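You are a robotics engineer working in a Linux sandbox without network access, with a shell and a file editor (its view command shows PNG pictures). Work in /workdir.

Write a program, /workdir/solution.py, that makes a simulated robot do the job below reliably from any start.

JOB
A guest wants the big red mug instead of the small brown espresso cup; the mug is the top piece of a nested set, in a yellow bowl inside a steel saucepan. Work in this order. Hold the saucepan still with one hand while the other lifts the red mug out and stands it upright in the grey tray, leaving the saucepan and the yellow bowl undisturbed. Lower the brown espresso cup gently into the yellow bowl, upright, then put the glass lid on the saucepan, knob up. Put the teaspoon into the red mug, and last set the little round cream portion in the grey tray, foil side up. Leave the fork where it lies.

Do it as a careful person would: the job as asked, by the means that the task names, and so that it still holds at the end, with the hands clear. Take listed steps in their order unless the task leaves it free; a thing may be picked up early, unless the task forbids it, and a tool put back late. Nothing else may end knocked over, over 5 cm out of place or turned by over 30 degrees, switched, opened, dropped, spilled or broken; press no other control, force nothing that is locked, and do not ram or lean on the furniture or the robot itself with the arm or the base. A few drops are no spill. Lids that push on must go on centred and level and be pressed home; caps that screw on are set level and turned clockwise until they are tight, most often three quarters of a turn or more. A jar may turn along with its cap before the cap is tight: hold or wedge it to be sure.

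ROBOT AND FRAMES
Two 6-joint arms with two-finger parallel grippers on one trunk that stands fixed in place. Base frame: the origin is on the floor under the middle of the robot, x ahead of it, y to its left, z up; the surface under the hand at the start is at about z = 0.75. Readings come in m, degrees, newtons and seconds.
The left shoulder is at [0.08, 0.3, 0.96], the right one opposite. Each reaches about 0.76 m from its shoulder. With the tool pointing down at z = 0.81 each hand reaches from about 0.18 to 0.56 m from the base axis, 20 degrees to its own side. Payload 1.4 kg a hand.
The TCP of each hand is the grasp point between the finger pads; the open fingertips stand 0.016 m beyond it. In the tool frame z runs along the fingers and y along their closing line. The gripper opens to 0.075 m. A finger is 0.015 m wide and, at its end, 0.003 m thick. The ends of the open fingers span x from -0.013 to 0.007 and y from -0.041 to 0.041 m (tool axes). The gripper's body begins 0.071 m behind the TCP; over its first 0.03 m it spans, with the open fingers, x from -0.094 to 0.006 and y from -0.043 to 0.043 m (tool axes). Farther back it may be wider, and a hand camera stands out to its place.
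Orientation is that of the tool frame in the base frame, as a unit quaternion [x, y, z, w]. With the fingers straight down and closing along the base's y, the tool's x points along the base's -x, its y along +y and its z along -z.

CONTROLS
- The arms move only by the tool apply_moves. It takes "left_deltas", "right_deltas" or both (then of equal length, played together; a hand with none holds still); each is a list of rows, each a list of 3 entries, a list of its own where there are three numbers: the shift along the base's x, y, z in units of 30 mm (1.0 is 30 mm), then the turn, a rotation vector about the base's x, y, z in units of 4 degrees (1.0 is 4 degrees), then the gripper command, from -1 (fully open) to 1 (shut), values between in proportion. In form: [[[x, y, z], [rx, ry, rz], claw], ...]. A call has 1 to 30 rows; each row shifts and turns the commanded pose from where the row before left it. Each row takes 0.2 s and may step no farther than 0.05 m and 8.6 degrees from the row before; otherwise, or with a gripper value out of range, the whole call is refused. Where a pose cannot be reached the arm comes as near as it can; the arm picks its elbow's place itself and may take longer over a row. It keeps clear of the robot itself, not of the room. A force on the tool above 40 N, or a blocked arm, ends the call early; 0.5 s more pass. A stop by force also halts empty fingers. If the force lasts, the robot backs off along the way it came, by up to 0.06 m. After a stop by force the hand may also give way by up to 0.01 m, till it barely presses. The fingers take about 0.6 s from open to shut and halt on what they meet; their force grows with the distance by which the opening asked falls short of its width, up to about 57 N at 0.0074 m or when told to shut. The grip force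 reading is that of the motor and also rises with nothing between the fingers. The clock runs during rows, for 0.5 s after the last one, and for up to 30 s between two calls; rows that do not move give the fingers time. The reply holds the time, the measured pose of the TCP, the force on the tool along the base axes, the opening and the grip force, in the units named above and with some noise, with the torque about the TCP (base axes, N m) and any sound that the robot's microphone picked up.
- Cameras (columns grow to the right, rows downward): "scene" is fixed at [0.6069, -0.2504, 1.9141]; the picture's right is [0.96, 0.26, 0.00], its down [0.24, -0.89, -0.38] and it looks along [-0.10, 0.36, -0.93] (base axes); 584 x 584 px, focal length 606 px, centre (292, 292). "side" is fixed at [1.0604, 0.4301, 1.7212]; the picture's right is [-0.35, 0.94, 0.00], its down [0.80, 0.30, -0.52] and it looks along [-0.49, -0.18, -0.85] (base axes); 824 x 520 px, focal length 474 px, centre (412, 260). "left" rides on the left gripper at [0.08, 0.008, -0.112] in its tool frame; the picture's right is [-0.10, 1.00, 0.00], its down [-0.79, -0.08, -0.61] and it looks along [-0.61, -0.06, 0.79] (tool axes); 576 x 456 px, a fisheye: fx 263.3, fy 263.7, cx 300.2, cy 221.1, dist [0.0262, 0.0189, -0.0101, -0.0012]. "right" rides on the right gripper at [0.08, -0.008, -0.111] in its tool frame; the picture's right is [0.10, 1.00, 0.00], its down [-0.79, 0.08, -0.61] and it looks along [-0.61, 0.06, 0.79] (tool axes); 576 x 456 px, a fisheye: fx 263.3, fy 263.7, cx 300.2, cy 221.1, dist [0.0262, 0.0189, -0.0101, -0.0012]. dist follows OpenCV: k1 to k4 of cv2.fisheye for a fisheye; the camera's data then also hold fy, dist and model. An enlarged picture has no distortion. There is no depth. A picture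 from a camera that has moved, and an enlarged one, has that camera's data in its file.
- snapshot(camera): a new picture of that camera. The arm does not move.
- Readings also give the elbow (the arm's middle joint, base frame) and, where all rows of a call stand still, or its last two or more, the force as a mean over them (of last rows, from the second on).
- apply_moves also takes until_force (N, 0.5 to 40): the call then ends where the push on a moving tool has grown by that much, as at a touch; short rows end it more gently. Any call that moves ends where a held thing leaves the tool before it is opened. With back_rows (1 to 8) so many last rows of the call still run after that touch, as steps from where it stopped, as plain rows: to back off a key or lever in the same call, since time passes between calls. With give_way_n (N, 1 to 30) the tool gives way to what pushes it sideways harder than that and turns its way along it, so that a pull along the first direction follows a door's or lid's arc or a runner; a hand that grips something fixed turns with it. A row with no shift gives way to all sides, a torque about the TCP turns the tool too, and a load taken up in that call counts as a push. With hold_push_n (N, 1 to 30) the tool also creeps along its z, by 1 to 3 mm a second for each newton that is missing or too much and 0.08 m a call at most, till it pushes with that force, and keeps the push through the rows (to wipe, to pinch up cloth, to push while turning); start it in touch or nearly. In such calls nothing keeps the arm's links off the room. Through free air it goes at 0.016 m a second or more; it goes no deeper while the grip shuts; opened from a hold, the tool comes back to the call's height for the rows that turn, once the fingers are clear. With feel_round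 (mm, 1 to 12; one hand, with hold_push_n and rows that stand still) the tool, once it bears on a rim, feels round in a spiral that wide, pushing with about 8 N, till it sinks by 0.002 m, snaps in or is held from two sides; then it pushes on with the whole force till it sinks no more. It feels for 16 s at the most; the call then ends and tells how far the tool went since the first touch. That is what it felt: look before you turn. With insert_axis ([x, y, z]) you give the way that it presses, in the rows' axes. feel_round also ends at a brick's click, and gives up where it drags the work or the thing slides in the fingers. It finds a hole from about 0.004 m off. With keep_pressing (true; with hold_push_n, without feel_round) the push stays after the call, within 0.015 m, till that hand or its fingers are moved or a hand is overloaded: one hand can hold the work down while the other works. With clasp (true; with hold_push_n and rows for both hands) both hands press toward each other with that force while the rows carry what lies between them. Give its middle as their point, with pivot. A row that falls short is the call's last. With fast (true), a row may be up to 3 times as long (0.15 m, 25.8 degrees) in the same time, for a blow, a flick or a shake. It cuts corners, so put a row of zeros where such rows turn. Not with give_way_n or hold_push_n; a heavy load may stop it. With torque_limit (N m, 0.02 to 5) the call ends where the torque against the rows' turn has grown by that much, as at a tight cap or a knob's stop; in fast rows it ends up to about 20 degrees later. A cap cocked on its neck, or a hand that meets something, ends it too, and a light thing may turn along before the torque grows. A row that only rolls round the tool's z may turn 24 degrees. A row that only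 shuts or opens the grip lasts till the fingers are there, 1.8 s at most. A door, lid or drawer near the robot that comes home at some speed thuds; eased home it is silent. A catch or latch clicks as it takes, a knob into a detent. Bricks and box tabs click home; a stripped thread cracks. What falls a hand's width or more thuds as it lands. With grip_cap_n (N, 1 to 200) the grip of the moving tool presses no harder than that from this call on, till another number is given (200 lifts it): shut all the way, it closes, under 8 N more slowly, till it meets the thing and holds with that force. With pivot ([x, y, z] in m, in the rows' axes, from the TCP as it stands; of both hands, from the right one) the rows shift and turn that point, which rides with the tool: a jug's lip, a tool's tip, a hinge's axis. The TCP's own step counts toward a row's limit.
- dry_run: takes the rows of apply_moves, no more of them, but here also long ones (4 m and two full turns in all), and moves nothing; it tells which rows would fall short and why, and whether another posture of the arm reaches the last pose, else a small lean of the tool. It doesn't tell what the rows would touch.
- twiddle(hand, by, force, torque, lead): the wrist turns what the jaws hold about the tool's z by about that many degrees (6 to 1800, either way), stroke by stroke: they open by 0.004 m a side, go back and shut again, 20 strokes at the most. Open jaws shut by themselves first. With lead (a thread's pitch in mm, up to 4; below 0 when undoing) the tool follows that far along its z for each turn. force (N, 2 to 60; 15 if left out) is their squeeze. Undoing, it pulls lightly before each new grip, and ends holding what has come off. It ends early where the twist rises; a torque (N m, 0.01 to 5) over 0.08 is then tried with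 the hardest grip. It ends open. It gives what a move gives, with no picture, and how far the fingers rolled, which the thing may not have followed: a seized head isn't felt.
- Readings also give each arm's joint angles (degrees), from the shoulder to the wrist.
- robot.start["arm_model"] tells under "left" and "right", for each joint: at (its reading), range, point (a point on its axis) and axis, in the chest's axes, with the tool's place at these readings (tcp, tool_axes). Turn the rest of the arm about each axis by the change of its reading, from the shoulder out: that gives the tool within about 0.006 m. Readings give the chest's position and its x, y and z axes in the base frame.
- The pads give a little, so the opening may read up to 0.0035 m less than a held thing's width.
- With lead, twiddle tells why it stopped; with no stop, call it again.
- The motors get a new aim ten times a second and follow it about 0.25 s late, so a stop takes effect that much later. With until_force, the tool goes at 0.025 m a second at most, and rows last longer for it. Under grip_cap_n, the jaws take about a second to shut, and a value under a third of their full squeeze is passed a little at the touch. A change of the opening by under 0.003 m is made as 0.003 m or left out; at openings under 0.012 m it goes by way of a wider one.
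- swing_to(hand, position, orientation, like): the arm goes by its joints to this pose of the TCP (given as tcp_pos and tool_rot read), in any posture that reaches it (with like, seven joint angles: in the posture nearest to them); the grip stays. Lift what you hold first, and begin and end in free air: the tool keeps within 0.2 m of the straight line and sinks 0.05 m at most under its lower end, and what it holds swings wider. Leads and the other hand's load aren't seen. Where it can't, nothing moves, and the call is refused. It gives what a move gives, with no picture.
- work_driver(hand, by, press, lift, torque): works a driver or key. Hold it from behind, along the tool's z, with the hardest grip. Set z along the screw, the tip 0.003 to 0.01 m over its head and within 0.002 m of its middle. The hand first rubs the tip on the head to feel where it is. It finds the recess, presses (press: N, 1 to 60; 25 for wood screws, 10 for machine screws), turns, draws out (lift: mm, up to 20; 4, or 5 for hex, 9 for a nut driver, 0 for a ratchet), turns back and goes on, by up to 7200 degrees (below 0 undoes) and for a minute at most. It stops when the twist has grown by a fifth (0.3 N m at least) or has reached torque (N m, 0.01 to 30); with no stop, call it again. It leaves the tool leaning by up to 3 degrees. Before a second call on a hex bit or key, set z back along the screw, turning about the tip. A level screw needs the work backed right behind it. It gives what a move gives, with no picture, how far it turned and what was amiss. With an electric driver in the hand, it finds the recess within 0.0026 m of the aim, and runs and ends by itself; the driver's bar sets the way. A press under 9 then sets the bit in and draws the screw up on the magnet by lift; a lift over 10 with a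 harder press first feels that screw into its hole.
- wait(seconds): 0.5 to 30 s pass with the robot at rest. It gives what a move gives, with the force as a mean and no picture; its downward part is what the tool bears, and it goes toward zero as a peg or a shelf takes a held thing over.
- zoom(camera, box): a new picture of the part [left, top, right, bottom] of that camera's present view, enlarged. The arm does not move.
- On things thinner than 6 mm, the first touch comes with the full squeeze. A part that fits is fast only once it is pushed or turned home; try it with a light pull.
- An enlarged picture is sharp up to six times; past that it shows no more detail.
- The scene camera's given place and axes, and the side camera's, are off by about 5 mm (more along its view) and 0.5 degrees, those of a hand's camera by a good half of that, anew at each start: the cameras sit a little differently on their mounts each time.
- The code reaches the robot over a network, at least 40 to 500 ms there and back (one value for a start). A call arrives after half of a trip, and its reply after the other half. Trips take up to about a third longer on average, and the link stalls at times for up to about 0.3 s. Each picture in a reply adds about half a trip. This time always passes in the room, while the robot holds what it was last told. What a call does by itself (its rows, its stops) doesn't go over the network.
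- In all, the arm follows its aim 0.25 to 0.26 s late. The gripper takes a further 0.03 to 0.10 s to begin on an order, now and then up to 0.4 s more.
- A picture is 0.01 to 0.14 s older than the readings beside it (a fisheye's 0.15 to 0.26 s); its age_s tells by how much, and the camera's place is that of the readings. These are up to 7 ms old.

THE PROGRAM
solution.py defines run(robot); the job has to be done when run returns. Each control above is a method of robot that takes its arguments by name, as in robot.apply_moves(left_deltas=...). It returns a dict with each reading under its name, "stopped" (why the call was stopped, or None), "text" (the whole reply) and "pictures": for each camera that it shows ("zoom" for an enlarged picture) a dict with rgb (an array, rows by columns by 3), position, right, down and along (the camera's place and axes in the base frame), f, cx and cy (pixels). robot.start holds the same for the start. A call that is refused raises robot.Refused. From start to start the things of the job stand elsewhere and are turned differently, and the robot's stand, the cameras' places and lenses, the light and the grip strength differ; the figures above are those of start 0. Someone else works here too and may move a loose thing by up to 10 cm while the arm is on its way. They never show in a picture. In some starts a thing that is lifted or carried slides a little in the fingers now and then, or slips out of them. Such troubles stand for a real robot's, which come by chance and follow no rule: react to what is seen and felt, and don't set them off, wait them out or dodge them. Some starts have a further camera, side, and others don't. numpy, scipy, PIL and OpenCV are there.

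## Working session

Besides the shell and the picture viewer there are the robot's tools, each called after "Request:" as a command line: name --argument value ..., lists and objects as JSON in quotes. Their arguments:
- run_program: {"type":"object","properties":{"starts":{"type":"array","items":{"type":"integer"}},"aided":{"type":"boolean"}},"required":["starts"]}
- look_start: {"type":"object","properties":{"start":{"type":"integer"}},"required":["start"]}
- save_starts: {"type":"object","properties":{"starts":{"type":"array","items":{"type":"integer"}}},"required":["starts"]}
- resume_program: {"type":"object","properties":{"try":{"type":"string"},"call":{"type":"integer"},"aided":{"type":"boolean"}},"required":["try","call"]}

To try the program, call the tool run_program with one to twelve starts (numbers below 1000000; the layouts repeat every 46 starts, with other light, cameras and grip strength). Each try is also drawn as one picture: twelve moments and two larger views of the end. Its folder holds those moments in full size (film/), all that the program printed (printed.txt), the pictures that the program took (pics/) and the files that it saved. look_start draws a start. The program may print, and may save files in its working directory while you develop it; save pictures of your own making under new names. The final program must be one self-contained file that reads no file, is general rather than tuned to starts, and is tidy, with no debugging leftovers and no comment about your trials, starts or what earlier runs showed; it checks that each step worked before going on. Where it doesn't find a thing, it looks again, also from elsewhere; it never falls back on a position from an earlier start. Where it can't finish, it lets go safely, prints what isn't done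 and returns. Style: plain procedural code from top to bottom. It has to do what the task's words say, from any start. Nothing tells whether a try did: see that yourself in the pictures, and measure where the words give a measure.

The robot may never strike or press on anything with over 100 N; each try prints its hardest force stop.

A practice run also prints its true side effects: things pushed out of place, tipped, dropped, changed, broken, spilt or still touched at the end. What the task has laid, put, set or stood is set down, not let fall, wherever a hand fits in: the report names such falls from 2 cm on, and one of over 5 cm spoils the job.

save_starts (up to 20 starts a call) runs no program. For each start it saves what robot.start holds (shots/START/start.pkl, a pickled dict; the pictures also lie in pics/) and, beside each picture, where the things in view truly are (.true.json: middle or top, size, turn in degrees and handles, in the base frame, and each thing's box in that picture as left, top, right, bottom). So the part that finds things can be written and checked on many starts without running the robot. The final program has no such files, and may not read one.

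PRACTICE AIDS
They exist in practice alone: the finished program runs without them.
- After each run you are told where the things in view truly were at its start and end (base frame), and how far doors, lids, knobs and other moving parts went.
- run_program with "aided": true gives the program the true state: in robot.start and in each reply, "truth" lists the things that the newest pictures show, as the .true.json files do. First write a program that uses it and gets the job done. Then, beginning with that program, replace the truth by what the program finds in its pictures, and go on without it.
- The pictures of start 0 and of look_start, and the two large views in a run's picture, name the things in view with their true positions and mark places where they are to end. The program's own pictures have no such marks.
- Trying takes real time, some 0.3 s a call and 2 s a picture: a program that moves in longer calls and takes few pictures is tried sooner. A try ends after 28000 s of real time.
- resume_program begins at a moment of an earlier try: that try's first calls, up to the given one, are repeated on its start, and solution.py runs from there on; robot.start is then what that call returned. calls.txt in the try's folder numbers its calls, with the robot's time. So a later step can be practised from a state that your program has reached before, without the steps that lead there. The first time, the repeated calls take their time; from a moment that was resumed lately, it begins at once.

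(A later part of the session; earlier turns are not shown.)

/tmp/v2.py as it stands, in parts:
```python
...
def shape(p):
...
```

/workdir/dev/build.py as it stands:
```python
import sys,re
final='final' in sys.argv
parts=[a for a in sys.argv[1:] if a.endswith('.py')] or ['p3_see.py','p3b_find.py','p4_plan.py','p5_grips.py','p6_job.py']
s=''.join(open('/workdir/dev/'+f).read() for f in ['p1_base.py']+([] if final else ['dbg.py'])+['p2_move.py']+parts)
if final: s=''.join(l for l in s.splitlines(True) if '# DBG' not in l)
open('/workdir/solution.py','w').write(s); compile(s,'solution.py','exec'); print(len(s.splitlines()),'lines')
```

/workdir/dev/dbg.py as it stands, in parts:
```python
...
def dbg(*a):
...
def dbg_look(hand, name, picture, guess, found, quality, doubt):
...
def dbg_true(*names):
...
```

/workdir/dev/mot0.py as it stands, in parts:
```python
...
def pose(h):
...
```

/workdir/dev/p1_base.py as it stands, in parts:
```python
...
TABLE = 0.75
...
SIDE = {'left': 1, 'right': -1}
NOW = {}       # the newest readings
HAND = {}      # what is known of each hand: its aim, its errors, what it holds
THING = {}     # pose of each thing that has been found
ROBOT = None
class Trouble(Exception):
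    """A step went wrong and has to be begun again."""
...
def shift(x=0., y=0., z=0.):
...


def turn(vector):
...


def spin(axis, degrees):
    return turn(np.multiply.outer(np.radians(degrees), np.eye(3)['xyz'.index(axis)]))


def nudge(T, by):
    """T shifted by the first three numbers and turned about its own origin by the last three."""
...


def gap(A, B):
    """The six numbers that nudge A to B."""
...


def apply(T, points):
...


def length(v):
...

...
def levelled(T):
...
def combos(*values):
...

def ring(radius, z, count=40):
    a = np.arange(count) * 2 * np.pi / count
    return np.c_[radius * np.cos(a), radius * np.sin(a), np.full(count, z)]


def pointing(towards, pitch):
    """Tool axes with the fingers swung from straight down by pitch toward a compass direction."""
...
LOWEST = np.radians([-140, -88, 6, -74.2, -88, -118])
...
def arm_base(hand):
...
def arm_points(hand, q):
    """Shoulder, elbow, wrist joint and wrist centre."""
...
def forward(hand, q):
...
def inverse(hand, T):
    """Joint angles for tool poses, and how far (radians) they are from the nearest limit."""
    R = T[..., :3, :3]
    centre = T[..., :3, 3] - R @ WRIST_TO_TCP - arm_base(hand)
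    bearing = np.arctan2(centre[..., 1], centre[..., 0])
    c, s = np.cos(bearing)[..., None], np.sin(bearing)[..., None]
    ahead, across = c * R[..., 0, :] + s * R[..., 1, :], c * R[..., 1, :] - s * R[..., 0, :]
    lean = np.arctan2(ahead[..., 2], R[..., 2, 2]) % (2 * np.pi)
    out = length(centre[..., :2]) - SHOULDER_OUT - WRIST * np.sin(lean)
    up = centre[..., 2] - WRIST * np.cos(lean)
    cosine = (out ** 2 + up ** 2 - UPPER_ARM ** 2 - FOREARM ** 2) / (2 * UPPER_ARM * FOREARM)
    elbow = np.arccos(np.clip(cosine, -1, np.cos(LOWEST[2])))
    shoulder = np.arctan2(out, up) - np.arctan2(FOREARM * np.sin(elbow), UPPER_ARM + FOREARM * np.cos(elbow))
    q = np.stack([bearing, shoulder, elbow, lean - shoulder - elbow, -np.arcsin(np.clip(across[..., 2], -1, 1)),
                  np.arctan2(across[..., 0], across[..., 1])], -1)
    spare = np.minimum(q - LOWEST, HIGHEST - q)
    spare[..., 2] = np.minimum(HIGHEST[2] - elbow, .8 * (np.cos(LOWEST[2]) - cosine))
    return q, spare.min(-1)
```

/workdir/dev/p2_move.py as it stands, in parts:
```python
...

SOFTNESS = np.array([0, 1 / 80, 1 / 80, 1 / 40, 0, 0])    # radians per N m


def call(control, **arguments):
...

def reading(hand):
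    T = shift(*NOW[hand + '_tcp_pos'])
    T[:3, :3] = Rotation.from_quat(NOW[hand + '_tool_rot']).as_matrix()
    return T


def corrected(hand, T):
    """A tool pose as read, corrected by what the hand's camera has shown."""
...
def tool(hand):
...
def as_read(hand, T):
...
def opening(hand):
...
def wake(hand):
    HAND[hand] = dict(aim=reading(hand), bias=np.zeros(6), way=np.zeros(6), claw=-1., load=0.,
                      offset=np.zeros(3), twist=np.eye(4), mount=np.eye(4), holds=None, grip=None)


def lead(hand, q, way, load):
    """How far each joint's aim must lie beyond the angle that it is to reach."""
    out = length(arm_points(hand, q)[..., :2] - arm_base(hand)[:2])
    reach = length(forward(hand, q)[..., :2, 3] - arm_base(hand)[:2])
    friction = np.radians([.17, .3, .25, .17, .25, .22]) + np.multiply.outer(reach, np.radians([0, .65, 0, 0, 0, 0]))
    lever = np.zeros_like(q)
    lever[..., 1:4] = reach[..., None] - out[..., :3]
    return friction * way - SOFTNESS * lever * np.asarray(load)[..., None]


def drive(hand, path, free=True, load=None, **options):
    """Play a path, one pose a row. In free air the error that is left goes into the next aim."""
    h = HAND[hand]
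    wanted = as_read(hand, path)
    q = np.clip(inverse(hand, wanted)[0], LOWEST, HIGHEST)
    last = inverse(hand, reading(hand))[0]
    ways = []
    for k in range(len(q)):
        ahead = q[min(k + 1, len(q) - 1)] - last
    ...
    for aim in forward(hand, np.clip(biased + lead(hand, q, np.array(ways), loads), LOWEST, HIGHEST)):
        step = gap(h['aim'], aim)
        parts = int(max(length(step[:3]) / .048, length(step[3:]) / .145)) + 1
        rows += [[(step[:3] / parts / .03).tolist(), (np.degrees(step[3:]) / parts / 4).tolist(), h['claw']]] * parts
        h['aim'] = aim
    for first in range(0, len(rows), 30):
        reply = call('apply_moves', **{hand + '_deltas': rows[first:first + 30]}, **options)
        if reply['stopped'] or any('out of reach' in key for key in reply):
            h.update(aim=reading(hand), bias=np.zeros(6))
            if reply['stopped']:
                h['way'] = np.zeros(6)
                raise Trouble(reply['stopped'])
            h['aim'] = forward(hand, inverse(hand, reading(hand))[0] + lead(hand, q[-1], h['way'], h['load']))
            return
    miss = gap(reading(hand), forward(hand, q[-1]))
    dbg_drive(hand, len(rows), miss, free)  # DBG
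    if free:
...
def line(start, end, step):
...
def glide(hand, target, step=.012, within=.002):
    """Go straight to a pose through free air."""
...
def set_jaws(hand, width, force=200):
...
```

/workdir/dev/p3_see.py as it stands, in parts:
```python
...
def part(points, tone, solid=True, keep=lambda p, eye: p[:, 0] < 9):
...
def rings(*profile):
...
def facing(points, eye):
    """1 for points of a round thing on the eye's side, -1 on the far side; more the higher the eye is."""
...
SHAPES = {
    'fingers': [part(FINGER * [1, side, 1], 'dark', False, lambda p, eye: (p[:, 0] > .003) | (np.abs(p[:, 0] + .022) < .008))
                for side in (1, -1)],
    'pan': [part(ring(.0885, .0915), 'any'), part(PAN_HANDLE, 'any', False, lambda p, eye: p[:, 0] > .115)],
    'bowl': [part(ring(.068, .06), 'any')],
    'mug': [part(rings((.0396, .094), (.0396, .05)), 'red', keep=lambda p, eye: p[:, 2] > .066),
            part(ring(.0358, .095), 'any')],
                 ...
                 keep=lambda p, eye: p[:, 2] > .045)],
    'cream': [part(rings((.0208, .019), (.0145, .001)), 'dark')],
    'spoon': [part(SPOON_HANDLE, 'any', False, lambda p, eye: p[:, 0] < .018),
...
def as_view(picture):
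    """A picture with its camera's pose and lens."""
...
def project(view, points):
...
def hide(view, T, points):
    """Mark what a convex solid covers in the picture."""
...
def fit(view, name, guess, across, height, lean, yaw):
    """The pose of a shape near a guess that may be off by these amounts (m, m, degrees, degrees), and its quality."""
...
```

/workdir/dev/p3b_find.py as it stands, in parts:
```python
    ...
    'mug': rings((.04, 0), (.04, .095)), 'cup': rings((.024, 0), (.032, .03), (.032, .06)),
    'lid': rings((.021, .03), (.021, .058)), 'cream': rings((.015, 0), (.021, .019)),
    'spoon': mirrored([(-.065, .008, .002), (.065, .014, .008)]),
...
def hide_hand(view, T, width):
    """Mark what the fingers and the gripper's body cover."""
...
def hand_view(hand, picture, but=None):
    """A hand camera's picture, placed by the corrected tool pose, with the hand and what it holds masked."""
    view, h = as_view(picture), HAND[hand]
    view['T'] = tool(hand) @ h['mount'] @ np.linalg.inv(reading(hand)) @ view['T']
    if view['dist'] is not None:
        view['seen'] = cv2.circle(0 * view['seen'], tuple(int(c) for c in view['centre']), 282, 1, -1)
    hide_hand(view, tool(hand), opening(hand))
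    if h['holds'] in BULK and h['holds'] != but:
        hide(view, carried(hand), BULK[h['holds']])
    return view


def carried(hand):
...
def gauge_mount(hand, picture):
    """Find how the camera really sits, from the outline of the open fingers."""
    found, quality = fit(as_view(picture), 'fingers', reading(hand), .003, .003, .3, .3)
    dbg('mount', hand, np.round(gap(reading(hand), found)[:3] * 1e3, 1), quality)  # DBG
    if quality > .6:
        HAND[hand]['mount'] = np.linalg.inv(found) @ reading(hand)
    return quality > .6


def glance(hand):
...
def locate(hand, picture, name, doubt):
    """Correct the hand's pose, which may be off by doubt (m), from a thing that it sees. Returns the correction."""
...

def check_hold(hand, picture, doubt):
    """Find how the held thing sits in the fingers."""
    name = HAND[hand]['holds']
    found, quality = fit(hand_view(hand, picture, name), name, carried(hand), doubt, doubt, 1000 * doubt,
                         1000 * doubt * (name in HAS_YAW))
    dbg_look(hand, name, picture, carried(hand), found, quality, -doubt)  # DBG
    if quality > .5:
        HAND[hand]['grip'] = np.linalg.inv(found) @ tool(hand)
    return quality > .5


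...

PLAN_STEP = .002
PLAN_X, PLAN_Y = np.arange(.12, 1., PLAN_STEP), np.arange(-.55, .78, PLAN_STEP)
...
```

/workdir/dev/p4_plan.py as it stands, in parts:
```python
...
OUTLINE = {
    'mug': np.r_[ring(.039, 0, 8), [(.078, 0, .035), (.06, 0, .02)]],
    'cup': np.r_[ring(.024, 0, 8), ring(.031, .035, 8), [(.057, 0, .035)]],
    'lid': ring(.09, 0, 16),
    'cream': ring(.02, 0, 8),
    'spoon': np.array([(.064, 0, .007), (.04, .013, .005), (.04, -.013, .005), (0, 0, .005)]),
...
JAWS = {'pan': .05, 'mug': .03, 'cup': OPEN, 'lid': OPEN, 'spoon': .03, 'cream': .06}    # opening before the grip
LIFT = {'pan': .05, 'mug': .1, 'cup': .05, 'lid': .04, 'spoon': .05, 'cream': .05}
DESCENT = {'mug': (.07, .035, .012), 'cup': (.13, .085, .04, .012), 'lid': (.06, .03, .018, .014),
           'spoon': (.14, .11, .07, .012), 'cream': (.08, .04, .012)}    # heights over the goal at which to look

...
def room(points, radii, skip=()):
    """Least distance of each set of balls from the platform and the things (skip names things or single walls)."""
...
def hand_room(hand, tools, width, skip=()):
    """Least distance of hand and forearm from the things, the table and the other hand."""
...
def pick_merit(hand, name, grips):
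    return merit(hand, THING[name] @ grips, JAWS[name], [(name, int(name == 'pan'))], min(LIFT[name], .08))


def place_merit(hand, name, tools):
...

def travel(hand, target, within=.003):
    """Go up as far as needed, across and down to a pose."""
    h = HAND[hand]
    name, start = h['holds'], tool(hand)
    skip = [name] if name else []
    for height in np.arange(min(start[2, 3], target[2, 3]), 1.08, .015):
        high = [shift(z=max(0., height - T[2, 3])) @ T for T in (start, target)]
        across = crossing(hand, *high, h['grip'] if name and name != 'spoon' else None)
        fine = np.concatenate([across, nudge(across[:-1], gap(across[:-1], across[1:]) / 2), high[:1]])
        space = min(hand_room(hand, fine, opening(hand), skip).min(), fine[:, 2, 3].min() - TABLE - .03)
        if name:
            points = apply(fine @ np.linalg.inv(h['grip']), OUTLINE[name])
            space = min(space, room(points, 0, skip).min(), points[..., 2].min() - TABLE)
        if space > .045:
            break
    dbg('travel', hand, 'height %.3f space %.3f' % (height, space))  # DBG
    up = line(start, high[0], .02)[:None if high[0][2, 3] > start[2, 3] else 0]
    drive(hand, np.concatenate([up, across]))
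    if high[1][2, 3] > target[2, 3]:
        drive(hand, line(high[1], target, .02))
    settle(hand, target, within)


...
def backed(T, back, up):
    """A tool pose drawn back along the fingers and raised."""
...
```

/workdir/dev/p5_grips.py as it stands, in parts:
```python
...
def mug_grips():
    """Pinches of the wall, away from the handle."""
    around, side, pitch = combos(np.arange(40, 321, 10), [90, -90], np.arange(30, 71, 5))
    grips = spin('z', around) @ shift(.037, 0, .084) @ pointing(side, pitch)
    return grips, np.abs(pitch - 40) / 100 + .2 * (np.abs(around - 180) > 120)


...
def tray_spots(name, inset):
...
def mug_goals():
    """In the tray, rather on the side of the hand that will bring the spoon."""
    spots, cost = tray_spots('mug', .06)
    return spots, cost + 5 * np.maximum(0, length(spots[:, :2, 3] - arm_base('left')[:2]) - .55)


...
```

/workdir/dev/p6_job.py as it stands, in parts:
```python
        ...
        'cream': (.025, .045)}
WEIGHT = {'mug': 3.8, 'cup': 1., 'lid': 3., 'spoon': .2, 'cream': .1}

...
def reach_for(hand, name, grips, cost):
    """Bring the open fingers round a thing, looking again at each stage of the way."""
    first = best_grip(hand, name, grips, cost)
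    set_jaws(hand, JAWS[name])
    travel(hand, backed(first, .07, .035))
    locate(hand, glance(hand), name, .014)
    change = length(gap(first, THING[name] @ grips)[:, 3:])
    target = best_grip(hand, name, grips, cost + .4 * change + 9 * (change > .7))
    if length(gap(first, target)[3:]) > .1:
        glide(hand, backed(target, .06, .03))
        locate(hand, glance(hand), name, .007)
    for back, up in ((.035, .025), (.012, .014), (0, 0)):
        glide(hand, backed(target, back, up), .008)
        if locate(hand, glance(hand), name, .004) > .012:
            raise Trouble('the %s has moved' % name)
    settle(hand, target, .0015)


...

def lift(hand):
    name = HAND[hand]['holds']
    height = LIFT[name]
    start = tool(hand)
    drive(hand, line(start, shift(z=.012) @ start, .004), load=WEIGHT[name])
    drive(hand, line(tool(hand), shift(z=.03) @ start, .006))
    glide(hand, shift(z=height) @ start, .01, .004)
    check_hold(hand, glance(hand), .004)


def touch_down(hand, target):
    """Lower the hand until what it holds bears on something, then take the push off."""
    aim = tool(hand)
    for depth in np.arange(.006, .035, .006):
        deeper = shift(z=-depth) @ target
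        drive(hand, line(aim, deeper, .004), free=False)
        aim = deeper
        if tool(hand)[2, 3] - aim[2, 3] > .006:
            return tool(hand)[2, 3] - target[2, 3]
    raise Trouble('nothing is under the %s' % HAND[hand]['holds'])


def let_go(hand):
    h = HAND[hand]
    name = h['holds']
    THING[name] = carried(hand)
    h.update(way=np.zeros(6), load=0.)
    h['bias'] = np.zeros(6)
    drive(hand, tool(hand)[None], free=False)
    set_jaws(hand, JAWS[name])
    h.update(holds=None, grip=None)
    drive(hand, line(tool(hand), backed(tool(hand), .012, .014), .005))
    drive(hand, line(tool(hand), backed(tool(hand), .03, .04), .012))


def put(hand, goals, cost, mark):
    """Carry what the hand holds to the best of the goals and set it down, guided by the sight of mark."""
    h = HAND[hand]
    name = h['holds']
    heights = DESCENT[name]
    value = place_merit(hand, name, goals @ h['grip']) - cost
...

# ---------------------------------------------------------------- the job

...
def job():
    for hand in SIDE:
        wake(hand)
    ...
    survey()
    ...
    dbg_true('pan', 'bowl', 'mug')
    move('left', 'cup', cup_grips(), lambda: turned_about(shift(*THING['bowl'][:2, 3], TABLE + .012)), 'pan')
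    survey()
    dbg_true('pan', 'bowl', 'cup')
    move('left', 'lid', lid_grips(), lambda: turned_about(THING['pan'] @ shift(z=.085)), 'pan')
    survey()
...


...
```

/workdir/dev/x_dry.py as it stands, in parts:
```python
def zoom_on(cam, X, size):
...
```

```bash
cd /workdir/dev; python3 - <<'E'
s=open('p2_move.py').read()
s=s.replace('''SOFTNESS = np.array([0, 1 / 80, 1 / 80, 1 / 40, 0, 0])    # radians per N m
''','''SOFTNESS = np.array([0, 1 / 80, 1 / 65, 1 / 15, 0, 0])    # radians per N m
PLAY = .17    # degrees by which the first joint trails its motor
''')
s=s.replace('''def reading(hand):
    T = shift(*NOW[hand + '_tcp_pos'])
    T[:3, :3] = Rotation.from_quat(NOW[hand + '_tool_rot']).as_matrix()
    return T
''','''def motor_pose(hand):
    T = shift(*NOW[hand + '_tcp_pos'])
    T[:3, :3] = Rotation.from_quat(NOW[hand + '_tool_rot']).as_matrix()
    return T


def reading(hand):
    base = arm_base(hand)
    return shift(*base) @ spin('z', -PLAY * HAND[hand]['way'][0]) @ shift(*-base) @ motor_pose(hand)
''')
s=s.replace("dict(aim=reading(hand), bias","dict(aim=motor_pose(hand), bias").replace("h.update(aim=reading(hand), bias","h.update(aim=motor_pose(hand), bias")
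a=s.index('def lead('); b=s.index('def drive(')
s=s[:a]+'''def sag(hand, q, load):
    """How far each joint gives under a load (N) at the tool."""
    out = length(arm_points(hand, q)[..., :2] - arm_base(hand)[:2])
    lever = np.zeros_like(q)
    lever[..., 1:4] = length(forward(hand, q)[..., None, :2, 3] - arm_base(hand)[:2]) - out[..., :3]
    return SOFTNESS * lever * np.asarray(load)[..., None]


def lead(hand, q, way, load):
    """How far each joint's aim must lie beyond the angle that it is to reach."""
    reach = length(forward(hand, q)[..., :2, 3] - arm_base(hand)[:2])
    friction = np.radians([.17 + PLAY, .2, .25, .17, .25, .22]) + np.multiply.outer(reach, np.radians([0, .8, 0, 0, 0, 0]))
    return friction * way - sag(hand, q, load)


'''+s[b:]
open('p2_move.py','w').write(s)

s=open('p3_see.py').read()
a=s.index("    'mug': [part("); b=s.index("    'cream': [part(")
s=s[:a]+'''    'mug': [part(rings((.0396, .094), (.0396, .04)), 'red', keep=lambda p, eye: p[:, 2] > .06),
            part(ring(.0358, .095), 'any', keep=lambda p, eye: p[:, 2] < eye[2] - .02)],
    'cup': [part(ring(.032, .0595), 'dark'), part(ring(.029, .06), 'dark')],
    'lid': [part(rings((.0803, 0), (.088, .0095), (.09, .0115)), 'any',
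                 keep=lambda p, eye: ((p[:, 2] < 1e-4) | (p[:, 2] > .009)) & (facing(p, eye) > -.4)),
            part(ring(.081, .0135), 'any', keep=lambda p, eye: facing(p, eye) > .2),
            part(rings((.012, .058), (.0185, .0565), (.0203, .054), (.019, .051), (.011, .044)), 'dark',
                 keep=lambda p, eye: p[:, 2] > .048)],
'''+s[b:]
s=s.replace("def ring(radius","def ring(radius")
open('p3_see.py','w').write(s)
s=open('p1_base.py').read().replace("def ring(radius, z, count=40)","def ring(radius, z, count=72)");open('p1_base.py','w').write(s)

s=open('p3b_find.py').read()
s=s.replace("'lid': rings((.021, .03), (.021, .058))","'lid': rings((.081, 0), (.091, .012), (.06, .024))")
s=s.replace("@ h['mount'] @ np.linalg.inv(reading(hand)) @ view['T']","@ h['mount'] @ np.linalg.inv(motor_pose(hand)) @ view['T']")
s=s.replace('''    found, quality = fit(as_view(picture), 'fingers', reading(hand), .003, .003, .3, .3)
    dbg('mount', hand, np.round(gap(reading(hand), found)[:3] * 1e3, 1), quality)  # DBG
    if quality > .6:
        HAND[hand]['mount'] = np.linalg.inv(found) @ reading(hand)
''','''    found, quality = fit(as_view(picture), 'fingers', motor_pose(hand), .003, .003, .3, .3)
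    dbg('mount', hand, np.round(gap(motor_pose(hand), found)[:3] * 1e3, 1), quality)  # DBG
    if quality > .6:
        HAND[hand]['mount'] = np.linalg.inv(found) @ motor_pose(hand)
''')
s=s.replace('''def check_hold(''','''def in_sight(hand, tools, name):
    """The share of a thing's top that the hand's camera has in its picture, above the gripper, at these poses."""
    start = ROBOT.start
    view = as_view(start['pictures'][hand])
    first = pose_of(start[hand + '_tcp_pos'], start[hand + '_tool_rot'])
    points = apply(first @ np.linalg.inv(tools) @ THING[name], SHAPES[name][-1 if name == 'mug' else 0][0])
    across, down = np.moveaxis(project(view, points) - view['centre'], -1, 0)
    return ((np.hypot(across, down) < 260) & (down > -200) & (down < 90)).mean(-1)


def check_hold(''')
s=s.replace('''PLAN_STEP = .002''','''def zoom_on(camera, centre, size):
    """An enlarged view of a fixed camera, size (m) wide, with the hands masked."""
    whole = as_view(ROBOT.start['pictures'][camera])
    middle = project(whole, centre)
    half = whole['focal'][0] * size / 2 / length(centre - whole['T'][:3, 3])
    corner = np.clip(middle - half, 0, np.array(whole['rgb'].shape[1::-1]) - 2 * half)
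    box = [int(edge) for edge in np.r_[corner, corner + 2 * half]]
    view = as_view(call('zoom', camera=camera, box=box)['pictures']['zoom'])
    for hand in SIDE:
        hide_hand(view, tool(hand), opening(hand))
        joints = arm_points(hand, inverse(hand, tool(hand))[0])
        for k in range(3):
            hide(view, np.eye(4), (joints[k:k + 2, None] + ring(.045, 0, 8)).reshape(-1, 3))
    return view


def on_level(view, T, z, top):
    """The pose slid along the line of sight to its top (m above its origin) until its origin is at the height z."""
    ray = apply(T, np.array([[0, 0, top]]))[0] - view['T'][:3, 3]
    return shift(*ray * (z - T[2, 3]) / ray[2]) @ T


def from_above(hand, doubt):
    """Correct the hand's place from where the scene camera sees what it holds."""
    name, guess = HAND[hand]['holds'], carried(hand)
    view = zoom_on('scene', guess[:3, 3], .3)
    found, quality = fit(view, name, guess, doubt, .003, 1.5, 0)
    found = on_level(view, found, guess[2, 3], {'mug': .095, 'lid': .012}[name])
    dbg_look(hand, name, None, guess, found, quality, doubt)  # DBG
    if quality > .5:
        HAND[hand]['offset'] += gap(guess, found)[:3]
    return quality > .5


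PLAN_STEP = .002''')
open('p3b_find.py','w').write(s)
s=open('p2_move.py').read()
s=s.replace('''def motor_pose(hand):
    T = shift(*NOW[hand + '_tcp_pos'])
    T[:3, :3] = Rotation.from_quat(NOW[hand + '_tool_rot']).as_matrix()
    return T
''','''def motor_pose(hand):
    return pose_of(NOW[hand + '_tcp_pos'], NOW[hand + '_tool_rot'])
''')
open('p2_move.py','w').write(s)
s=open('p1_base.py').read()
s=s.replace('''def spin(axis''','''def pose_of(position, quaternion):
    return shift(*position) @ turn(Rotation.from_quat(quaternion).as_rotvec())


def spin(axis''').replace(".8 * (np.cos(LOWEST[2]) - cosine))","1.2 * (np.cos(LOWEST[2]) - cosine))")
open('p1_base.py','w').write(s)

s=open('p4_plan.py').read()
s=s.replace("LIFT = {'pan': .05, 'mug': .1, 'cup': .05, 'lid': .04, 'spoon': .05, 'cream': .05}\n","")
s=s.replace("[(name, int(name == 'pan'))], min(LIFT[name], .08))","[(name, int(name == 'pan'))], .035)")
s=s.replace('''DESCENT = {'mug': (.07, .035, .012), 'cup': (.13, .085, .04, .012), 'lid': (.06, .03, .018, .014),
           'spoon': (.14, .11, .07, .012), 'cream': (.08, .04, .012)}''','''DESCENT = {'mug': (.075, .04), 'cup': (.125, .08, .035), 'lid': (.06, .035), 'spoon': (.125, .08, .04),
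           'cream': (.08, .04)}''')
s=s.replace('''def travel(hand, target, within=.003):
    """Go up as far as needed, across and down to a pose."""
    h = HAND[hand]
    name, start = h['holds'], tool(hand)
    skip = [name] if name else []
''','''def clearance(hand, tools):
    """Least distance of the arm and of what it holds from everything else."""
    name = HAND[hand]['holds']
    space = np.minimum(hand_room(hand, tools, opening(hand), [name]), tools[..., 2, 3] - TABLE - .03)
    if name:
        points = apply(tools @ np.linalg.inv(HAND[hand]['grip']), OUTLINE[name])
        space = np.min([space, room(points, 0, [name]), points[..., 2].min(-1) - TABLE], 0)
    return space


def lookout(hand, hover, name):
    """The pose nearest to hover from which the hand's camera sees a thing."""
    dip, back, up = combos(np.radians(np.arange(0, 61, 10)), np.arange(0, .16, .03), [0, .03, .06])
    x, y = (hover[:2, 3] - arm_base(hand)[:2]) / length(hover[:2, 3] - arm_base(hand)[:2])
    poses = nudge(hover, np.c_[-back * x, -back * y, up, -dip * y, dip * x, 0 * up])
    value = 4 * in_sight(hand, poses, name) - .6 * dip - 3 * (back + up)
    value += np.minimum(50 * clearance(hand, poses), 2) + np.minimum(20 * inverse(hand, as_read(hand, poses))[1], 1)
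    return poses[value.argmax()]


def travel(hand, target, within=.004, margin=.045):
    """Go up as far as needed, across and down to a pose."""
    h = HAND[hand]
    name, start = h['holds'], tool(hand)
''')
a=s.index("        space = min(hand_room(hand, fine"); b=s.index("            break")
s=s[:a]+"        space = clearance(hand, fine).min()\n        if space > margin:\n"+s[b:]
open('p4_plan.py','w').write(s)
s=open('p5_grips.py').read()
s=s.replace("np.arange(30, 71, 5))\n    grips = spin('z', around) @ shift(.037, 0, .084) @ pointing(side, pitch)\n    return grips, np.abs(pitch - 40) / 100 + .2 * (np.abs(around - 180) > 120)",
"np.arange(30, 73, 3))\n    grips = spin('z', around) @ shift(.037, 0, .084) @ pointing(side, pitch)\n    return grips, ((pitch - 25) / 45) ** 2 + .2 * (np.abs(around - 180) > 120)")
s=s.replace("spots, cost = tray_spots('mug', .06)","spots, cost = tray_spots('mug', .065)")
open('p5_grips.py','w').write(s)

s=open('p6_job.py').read()
s=s.replace("WEIGHT = {'mug': 3.8,","WEIGHT = {'mug': 3.,")
s=s.replace("travel(hand, backed(first, .07, .035))","travel(hand, backed(first, .07, .045))")
a=s.index('def lift('); b=s.index('# ---------------------------------------------------------------- the job')
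s=s[:a]+'''def lift(hand):
    """Take up the weight, go straight up, and then level the thing on the way out."""
    name, start = HAND[hand]['holds'], tool(hand)
    drive(hand, line(start, shift(z=.012) @ start, .004), load=WEIGHT[name])
    drive(hand, line(tool(hand), shift(z=.04) @ start, .006))
    if name == 'mug':
        upright = gap(THING[name], levelled(THING[name]))
        inward = arm_base(hand)[:2] - start[:2, 3]
        glide(hand, nudge(start, np.r_[.025 * inward, .1, upright[3:]]), .008, .005)
    check_hold(hand, glance(hand), .004)


def touch_down(hand, target):
    """Lower what the hand holds, then let the arm bear less and less of it until it sinks no more."""
    drive(hand, line(tool(hand), target, .004), free=False)
    q = inverse(hand, as_read(hand, target))[0]
    unit = sag(hand, q, 1.) / (forward(hand, q) - forward(hand, q + sag(hand, q, 1.)))[2, 3]
    for depth in np.arange(.004, .04, .004):
        aim = corrected(hand, forward(hand, q + unit * depth))
        drive(hand, aim[None], free=False)
        if tool(hand)[2, 3] - aim[2, 3] > .005 + .0012 * HAND[hand]['load']:
            dbg('touched', 'early %.1f' % ((tool(hand) - target)[2, 3] * 1e3))  # DBG
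            return
    raise Trouble('nothing is under the %s' % HAND[hand]['holds'])


def let_go(hand):
    h = HAND[hand]
    name = h['holds']
    THING[name] = carried(hand)
    h.update(way=np.zeros(6), bias=np.zeros(6), load=0.)
    drive(hand, tool(hand)[None], free=False)
    set_jaws(hand, JAWS[name])
    h.update(holds=None, grip=None)
    drive(hand, line(tool(hand), backed(tool(hand), .012, .014), .005))
    drive(hand, line(tool(hand), backed(tool(hand), .03, .04), .012))


def seat_lid(hand, goal):
    """Set the lid down, and lift and shift it until the scene camera shows it centred."""
    h = HAND[hand]
    for _ in range(4):
        bias = h['bias'].copy()
        touch_down(hand, goal @ h['grip'])
        from_above(hand, .003)
        dbg('lid off', np.round(gap(goal, carried(hand))[:3] * 1e3, 1))  # DBG
        dbg_true('lid', 'pan')  # DBG
        if length(gap(goal, carried(hand))[:2]) < .0035:
            return
        h['bias'] = bias
        glide(hand, shift(z=.02) @ goal @ h['grip'], .005, .0015)


def put(hand, goals, cost, mark):
    """Carry what the hand holds to the best of the goals and set it down, guided by the sight of mark."""
    h = HAND[hand]
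    name = h['holds']
    value = place_merit(hand, name, goals @ h['grip']) - cost
    goal = goals[value.argmax()]
    dbg('put', name, 'value %.2f' % value.max(), goal[:3, 3], np.degrees(inverse(hand, goal @ h['grip'])[0]).round())  # DBG
    if value.max() < -5:
        raise Trouble('no place for the %s is within reach' % name)
    for stage, height in enumerate(DESCENT[name]):
        hover = shift(z=height) @ goal @ h['grip']
        if stage:
            glide(hand, hover, .008)
        else:
            travel(hand, lookout(hand, hover, mark) if name == 'spoon' else hover)
        picture = glance(hand)
        check_hold(hand, picture, .003)
        if not stage or in_sight(hand, tool(hand), mark) > .25:
            locate(hand, picture, mark, .005 if stage else .014)
        if name == 'spoon' and not stage:
            travel(hand, shift(z=height) @ goal @ h['grip'], margin=.02)
    if name in ('mug', 'lid'):
        from_above(hand, .006)
    glide(hand, shift(z=.02 if name == 'lid' else .012) @ goal @ h['grip'], .006, .0015)
    if name == 'lid':
        seat_lid(hand, goal)
    else:
        touch_down(hand, goal @ h['grip'])
    let_go(hand)


'''+s[b:]
s=s.replace("TABLE + .012))","TABLE + .019))").replace("shift(z=.085))","shift(z=.082))")
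open('p6_job.py','w').write(s)
E
cd ..; python3 dev/build.py
```

```text
1172 lines
```

Request:
run_program --starts '[0,1]' --aided true

```text
start 0: the program ran to its end; ended at 405 s after 182 calls; force stops 0; side effects: saucepan lid is still touched; picture: runs/017_start0/film.png
truly, at the start (base frame, m): saucepan middle [0.467, 0.13, 0.799], turned 180.0 degrees; red mug middle [0.526, 0.13, 0.823], turned -180.0 degrees; spoon tray middle [0.478, -0.097, 0.764], turned -98.0 degrees; yellow bowl middle [0.544, 0.13, 0.785], turned -180.0 degrees; espresso cup middle [0.487, 0.373, 0.78], turned 75.0 degrees; saucepan lid middle [0.793, 0.309, 0.779], turned 56.0 degrees; teaspoon middle [0.237, 0.425, 0.755], turned -89.0 degrees; cream portion middle [0.263, -0.12, 0.759], turned -172.0 degrees; fork middle [0.75, -0.15, 0.756], turned -180.0 degrees
truly, at the end (base frame, m): saucepan middle [0.467, 0.13, 0.799], turned 180.0 degrees; red mug middle [0.512, -0.082, 0.802], turned 99.0 degrees; spoon tray middle [0.478, -0.097, 0.764], turned -98.0 degrees; yellow bowl middle [0.551, 0.13, 0.786], turned -174.0 degrees; espresso cup middle [0.543, 0.135, 0.798], turned 152.0 degrees; saucepan lid middle [0.099, 0.649, 0.96], turned 146.0 degrees; teaspoon middle [0.237, 0.425, 0.755], turned -89.0 degrees; cream portion middle [0.263, -0.12, 0.759], turned -172.0 degrees
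gave up on lid

start 1: the program ran to its end; ended at 195 s after 72 calls; force stops 0; side effects: saucepan is still touched; picture: runs/017_start1/film.png
truly, at the start (base frame, m): saucepan middle [0.517, 0.18, 0.799], turned 180.0 degrees; red mug middle [0.576, 0.18, 0.823], turned -180.0 degrees; spoon tray middle [0.465, -0.161, 0.764], turned 52.0 degrees; yellow bowl middle [0.594, 0.18, 0.785], turned -180.0 degrees; espresso cup middle [0.501, 0.39, 0.78], turned 77.0 degrees; saucepan lid middle [0.77, 0.391, 0.779], turned 178.0 degrees; teaspoon middle [0.304, 0.36, 0.755], turned -103.0 degrees; cream portion middle [0.465, 0.051, 0.759], turned 158.0 degrees; fork middle [0.8, -0.1, 0.756], turned -180.0 degrees
truly, at the end (base frame, m): saucepan middle [0.516, 0.18, 0.799], turned -180.0 degrees; red mug middle [0.578, 0.195, 0.82], turned -170.0 degrees; spoon tray middle [0.465, -0.161, 0.764], turned 52.0 degrees; yellow bowl middle [0.597, 0.185, 0.785], turned -170.0 degrees; espresso cup middle [0.501, 0.39, 0.78], turned 77.0 degrees; saucepan lid middle [0.77, 0.391, 0.779], turned 178.0 degrees; teaspoon middle [0.304, 0.36, 0.755], turned -103.0 degrees; cream portion middle [0.465, 0.051, 0.759], turned 158.0 degrees
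gave up on mug
```

```bash
cd /workdir; cat > dev/show.sh <<'E'
#!/bin/bash
for d in "$@"; do echo $d; grep -v ' drive \|travel\|jaws . *[a-z]* 0\.0[357]\|mount' $d/dbg.txt | sed 's/offset.*#/#/; s/doubt //; s/  */ /g' | cut -c1-120; done
E
chmod +x dev/show.sh; dev/show.sh runs/017*
```

```text
runs/017_start0
[5 15s] grip left pan value 0.96 [-33. 14. 108. 45. -8. -32.]
[9 25s] LOOK l pan 0.014 q 0.80 [-3.3 7. 5.6] [ 1.8 -0.2 0.7] #0
[9 25s] grip left pan value 0.96 [-34. 14. 107. 47. -10. -34.]
[11 28s] LOOK l pan 0.004 q 0.92 [ 0.2 -0.7 0.2] [-0.5 -0.3 -0.1] #1
[13 31s] LOOK l pan 0.004 q 0.85 [ 0.6 -0. -0.5] [-0.1 -0.2 -0. ] #2
[15 33s] LOOK l pan 0.004 q 0.82 [ 0.7 0.5 -0.5] [ 0. -0.3 0. ] #3
[16 36s] jaws left 0 0.0243 24.4
[16 36s] === move mug
[16 36s] grip right mug value 1.55 [39. 57. 45. 27. 3. -4.]
[20 50s] LOOK r mug 0.014 q 0.79 [ -0.4 1.5 -10.1] [-6.5 3. -0. ] #4
[20 50s] grip right mug value 1.14 [41. 61. 38. 27. 6. -5.]
[22 52s] LOOK r mug 0.007 q 0.79 [-0.8 -3.8 -2.9] [-0.4 0. -0. ] #5
[26 57s] LOOK r mug 0.004 q 0.82 [ 0. -3.6 0.7] [-0.1 0. 0. ] #6
[28 59s] LOOK r mug 0.004 q 0.84 [-2.5 -1.9 -1.6] [-0.2 0.5 0. ] #7
[30 61s] LOOK r mug 0.004 q 0.75 [ 1.1 -3. -0.7] [-0.2 -0.2 -0. ] #8
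[35 66s] jaws right 0 0.0093 57.3
[41 76s] HOLD r mug 0.004 q 0.65 [ 4.6 -1.7 -0.4] [-2.1 -2.6 0. ] #9
[41 76s] put mug value 0.78 [ 0.48 -0.081 0.753] [ 29. 24. 113. -8. 20. 19.]
[44 84s] HOLD r mug 0.003 q 0.70 [ 1.1 2.3 -1.4] [ 1.8 -0.3 0. ] #10
[44 84s] LOOK r tray 0.014 q 0.50 [10.3 -1.3 -2.6] [ 2.6 -3.3 -1. ] #11
[44 84s] TROUBLE the right hand does not see the tray where it was
[50 102s] === move mug
[50 102s] put mug value 0.78 [ 0.48 -0.081 0.753] [ 29. 24. 112. -6. 21. 18.]
[54 116s] HOLD r mug 0.003 q 0.74 [ 2.4 -4.8 -1. ] [-5.1 3.4 -0. ] #12
[54 116s] LOOK r tray 0.014 q 0.51 [ 7.7 -1.7 -1.7] [ 1.9 -3.5 -0.7] #13
[56 120s] HOLD r mug 0.003 q 0.67 [ 1.5 1.2 -0.4] [ 0.6 3. -0. ] #14
[56 120s] LOOK r tray 0.005 q 0.57 [-0.4 0.6 -0.6] [ 0.9 -0.2 -0.1] #15
[57 120s] LOOK r mug 0.006 q 0.59 [-15.5 9.9 0. ] [-0.9 -1.8 0. ] #16
[60 126s] touched early 6.1
[72 154s] truth pan [0.55 0.13 0.75] yaw 180 tilt 0
[72 154s] truth bowl [0.545 0.133 0.754] yaw -173 tilt 14
[72 154s] truth mug [ 0.515 -0.101 0.754] yaw 99 tilt 0
[72 154s] === move cup
[72 154s] grip left cup value 1.70 [ 6. 40. 79. 55. -20. -69.]
[76 163s] LOOK l cup 0.014 q 0.72 [ 9.6 3.7 -2.7] [-0.3 -1. 0. ] #17
[76 163s] grip left cup value 1.71 [ 6. 41. 78. 54. -20. -68.]
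[79 167s] LOOK l cup 0.004 q 0.10 [-1.8 1.6 0.8] [-0. -0. -0.] #18
[79 167s] TROUBLE the left hand does not see the cup where it was
[83 178s] === move cup
[83 178s] grip left cup value 1.57 [ 3. 38. 83. 58. 26. 88.]
[87 188s] LOOK l cup 0.014 q 0.65 [-3.8 -2.9 -2.3] [ 0.7 -0.2 -0. ] #19
[87 188s] grip left cup value 1.58 [ 2. 37. 85. 56. 25. 87.]
[90 192s] LOOK l cup 0.004 q 0.72 [ 0. -0.8 0.1] [ 0.5 0.7 -0. ] #20
[92 194s] LOOK l cup 0.004 q 0.84 [ 0.3 -0.2 0.7] [-0.1 0.2 -0. ] #21
[94 197s] LOOK l cup 0.004 q 0.92 [-0. 0.7 0.8] [ 0.1 0.1 -0. ] #22
[97 201s] jaws left 0 0.0615 22.2
[100 204s] HOLD l cup 0.004 q 0.96 [1.5 0.6 0.9] [ 0.1 -0.1 -0. ] #23
[100 204s] put cup value 0.85 [0.545 0.133 0.769] [-18. 48. 62. 45. 5. 10.]
[103 212s] HOLD l cup 0.003 q 0.91 [0.1 0.1 2.4] [-1.7 -2.9 0. ] #24
[103 212s] LOOK l pan 0.014 q 0.98 [ 11.8 -1.7 -12.7] [ 0.6 -0.6 1.4] #25
[106 217s] HOLD l cup 0.003 q 0.72 [-0.6 0.6 0.3] [-0.7 2.3 -0. ] #26
[106 217s] LOOK l pan 0.005 q 0.98 [-1. 0.8 2.4] [ 0.1 -0.1 -0.8] #27
[112 225s] HOLD l cup 0.003 q 0.77 [ 0.5 -0.8 3.3] [ 0.3 -2.6 0. ] #28
[112 225s] LOOK l pan 0.005 q 0.95 [-0.7 0.3 3.5] [0.1 0.2 1.7] #29
[116 232s] touched early 10.2
[123 248s] truth pan [0.55 0.13 0.75] yaw 180 tilt 0
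[123 248s] truth bowl [0.551 0.13 0.755] yaw -174 tilt 0
[123 248s] truth cup [0.554 0.129 0.768] yaw 152 tilt 6
[123 248s] === move lid
[123 248s] grip left lid value 0.74 [-0. 86. 15. 13. -3. -3.]
[127 258s] LOOK l lid 0.014 q 0.67 [-1.6 5. 10.1] [ 1.6 -0.6 -0. ] #30
[127 258s] grip left lid value 0.95 [-0. 82. 21. 10. -3. -2.]
[130 262s] LOOK l lid 0.004 q 0.63 [0.3 1. 1.4] [ 0.1 0. -0. ] #31
[132 265s] LOOK l lid 0.004 q 0.76 [-0.6 -0.2 -1.3] [-0. 0. 0.] #32
[134 267s] LOOK l lid 0.004 q 0.81 [-1.4 -0.4 1.6] [-0. 0.3 0. ] #33
[137 271s] jaws left 0 0.0402 56.5
[140 275s] HOLD l lid 0.004 q 0.88 [ 0.3 -0.1 1.2] [-0.1 -0.6 -0. ] #34
[140 275s] put lid value 0.97 [0.55 0.13 0.833] [-17. 25. 109. -19. 7. 3.]
[144 285s] HOLD l lid 0.003 q 0.82 [-1. -0.4 -3.8] [-1.5 0.9 0. ] #35
[144 285s] LOOK l pan 0.014 q 0.27 [ 6.9 3.3 -6.8] [ 2. -0.3 -0.7] #36
[144 285s] TROUBLE the left hand does not see the pan where it was
[150 303s] === move lid
[150 303s] put lid value 0.97 [0.55 0.13 0.833] [-18. 24. 109. -19. 6. 5.]
[154 318s] HOLD l lid 0.003 q 0.82 [-0.2 -0.3 0.3] [-0.1 -0.1 0. ] #37
[154 318s] LOOK l pan 0.014 q 0.24 [ 2.3 -0.4 0.2] [-0.1 -0.1 -0. ] #38
[154 318s] TROUBLE the left hand does not see the pan where it was
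[160 337s] === move lid
[160 337s] put lid value 0.97 [0.55 0.13 0.833] [-18. 24. 109. -19. 6. 5.]
[165 352s] HOLD l lid 0.003 q 0.80 [ 0.3 -0.3 0.1] [-0.1 0.1 0. ] #39
[165 352s] LOOK l pan 0.014 q 0.23 [2.6 0.1 0.5] [-0.1 -0. -0.2] #40
[165 352s] TROUBLE the left hand does not see the pan where it was
[171 371s] === move lid
[171 371s] put lid value 0.97 [0.55 0.13 0.833] [-18. 24. 109. -19. 6. 5.]
[176 387s] HOLD l lid 0.003 q 0.80 [ 0.3 0.4 -0.1] [ 0. -0.1 0. ] #41
[176 387s] LOOK l pan 0.014 q 0.25 [ 4.9 -0.6 1.9] [-0.1 -0.3 -0.2] #42
[176 387s] TROUBLE the left hand does not see the pan where it was
runs/017_start1
[5 15s] grip left pan value 0.99 [-21. 18. 103. 45. -5. -20.]
[9 25s] LOOK l pan 0.014 q 0.81 [ -2.5 -12.3 13.1] [-1. -1.2 -0.7] #0
[9 25s] grip left pan value 0.99 [-22. 15. 104. 45. -5. -21.]
[12 29s] LOOK l pan 0.004 q 0.91 [-0.2 0.8 -0.5] [-0.4 -0.4 0.1] #1
[14 32s] LOOK l pan 0.004 q 0.90 [-0.3 -1.9 -0.6] [-0.2 -0.1 -0.3] #2
[19 37s] LOOK l pan 0.004 q 0.81 [0.8 0.4 0.1] [-0.2 -0.3 0. ] #3
[23 43s] jaws left 0 0.0246 24.0
[23 43s] === move mug
[23 43s] grip right mug value 0.77 [42. 68. 35. 12. 13. 2.]
[28 60s] LOOK r mug 0.014 q 0.84 [ 0.7 14.1 14.6] [-4.9 -1. 0. ] #4
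[28 60s] grip right mug value 0.27 [45. 70. 33. 4. 17. -3.]
[29 62s] !! None ['right hand out of reach, approached as far as the arm can: row 5 (row 5: the arm would meet the other
[30 63s] !! None ['right hand out of reach, approached as far as the arm can: row 3 (row 3: the arm would meet the other
[31 64s] !! None ['right hand out of reach, approached as far as the arm can: row 3 (row 3: the arm would meet the other
[34 68s] LOOK r mug 0.007 q 0.89 [ 0.6 -0.8 -1. ] [-0.1 -0.1 0. ] #5
[35 69s] !! None ['right hand out of reach, approached as far as the arm can: row 3 (row 3: the arm would meet the other
[36 70s] !! None ['right hand out of reach, approached as far as the arm can: row 2 (row 2: the arm would meet the other
[36 70s] TROUBLE the right hand does not get where it is sent
[37 71s] !! None ['right hand out of reach, approached as far as the arm can: row 2 (row 2: the arm would meet the other
[38 72s] !! None ['right hand out of reach, approached as far as the arm can: row 1 (row 1: the arm would meet the other
[47 119s] === move mug
[47 119s] grip right mug value -0.60 [ 45. 75. 21. 13. -10. -9.]
[51 136s] !! None ['right hand out of reach, approached as far as the arm can: row 4 (row 4: the arm would meet the othe
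[52 138s] !! None ['right hand out of reach, approached as far as the arm can: row 3 (row 3: the arm would meet the othe
[52 138s] TROUBLE the right hand does not get where it is sent
[53 138s] !! None ['right hand out of reach, approached as far as the arm can: row 1 (row 1: the arm would meet the othe
[58 154s] === move mug
[58 154s] grip right mug value -0.85 [ 45. 78. 16. 16. -11. -9.]
[62 171s] !! None ['right hand out of reach, approached as far as the arm can: row 4 (row 4: the arm would meet the othe
[65 175s] LOOK r mug 0.014 q 0.86 [30.3 14.4 -3.5] [-8.9 -5.9 0. ] #6
[65 175s] grip right mug value -8.67 [ 44. 75. 6. 68. 3. -17.]
[65 175s] TROUBLE the right hand has no way to take the mug
[69 189s] === move mug
[69 189s] grip right mug value -8.29 [ 46. 77. 6. 121. -8. 172.]
[69 189s] TROUBLE the right hand has no way to take the mug
```

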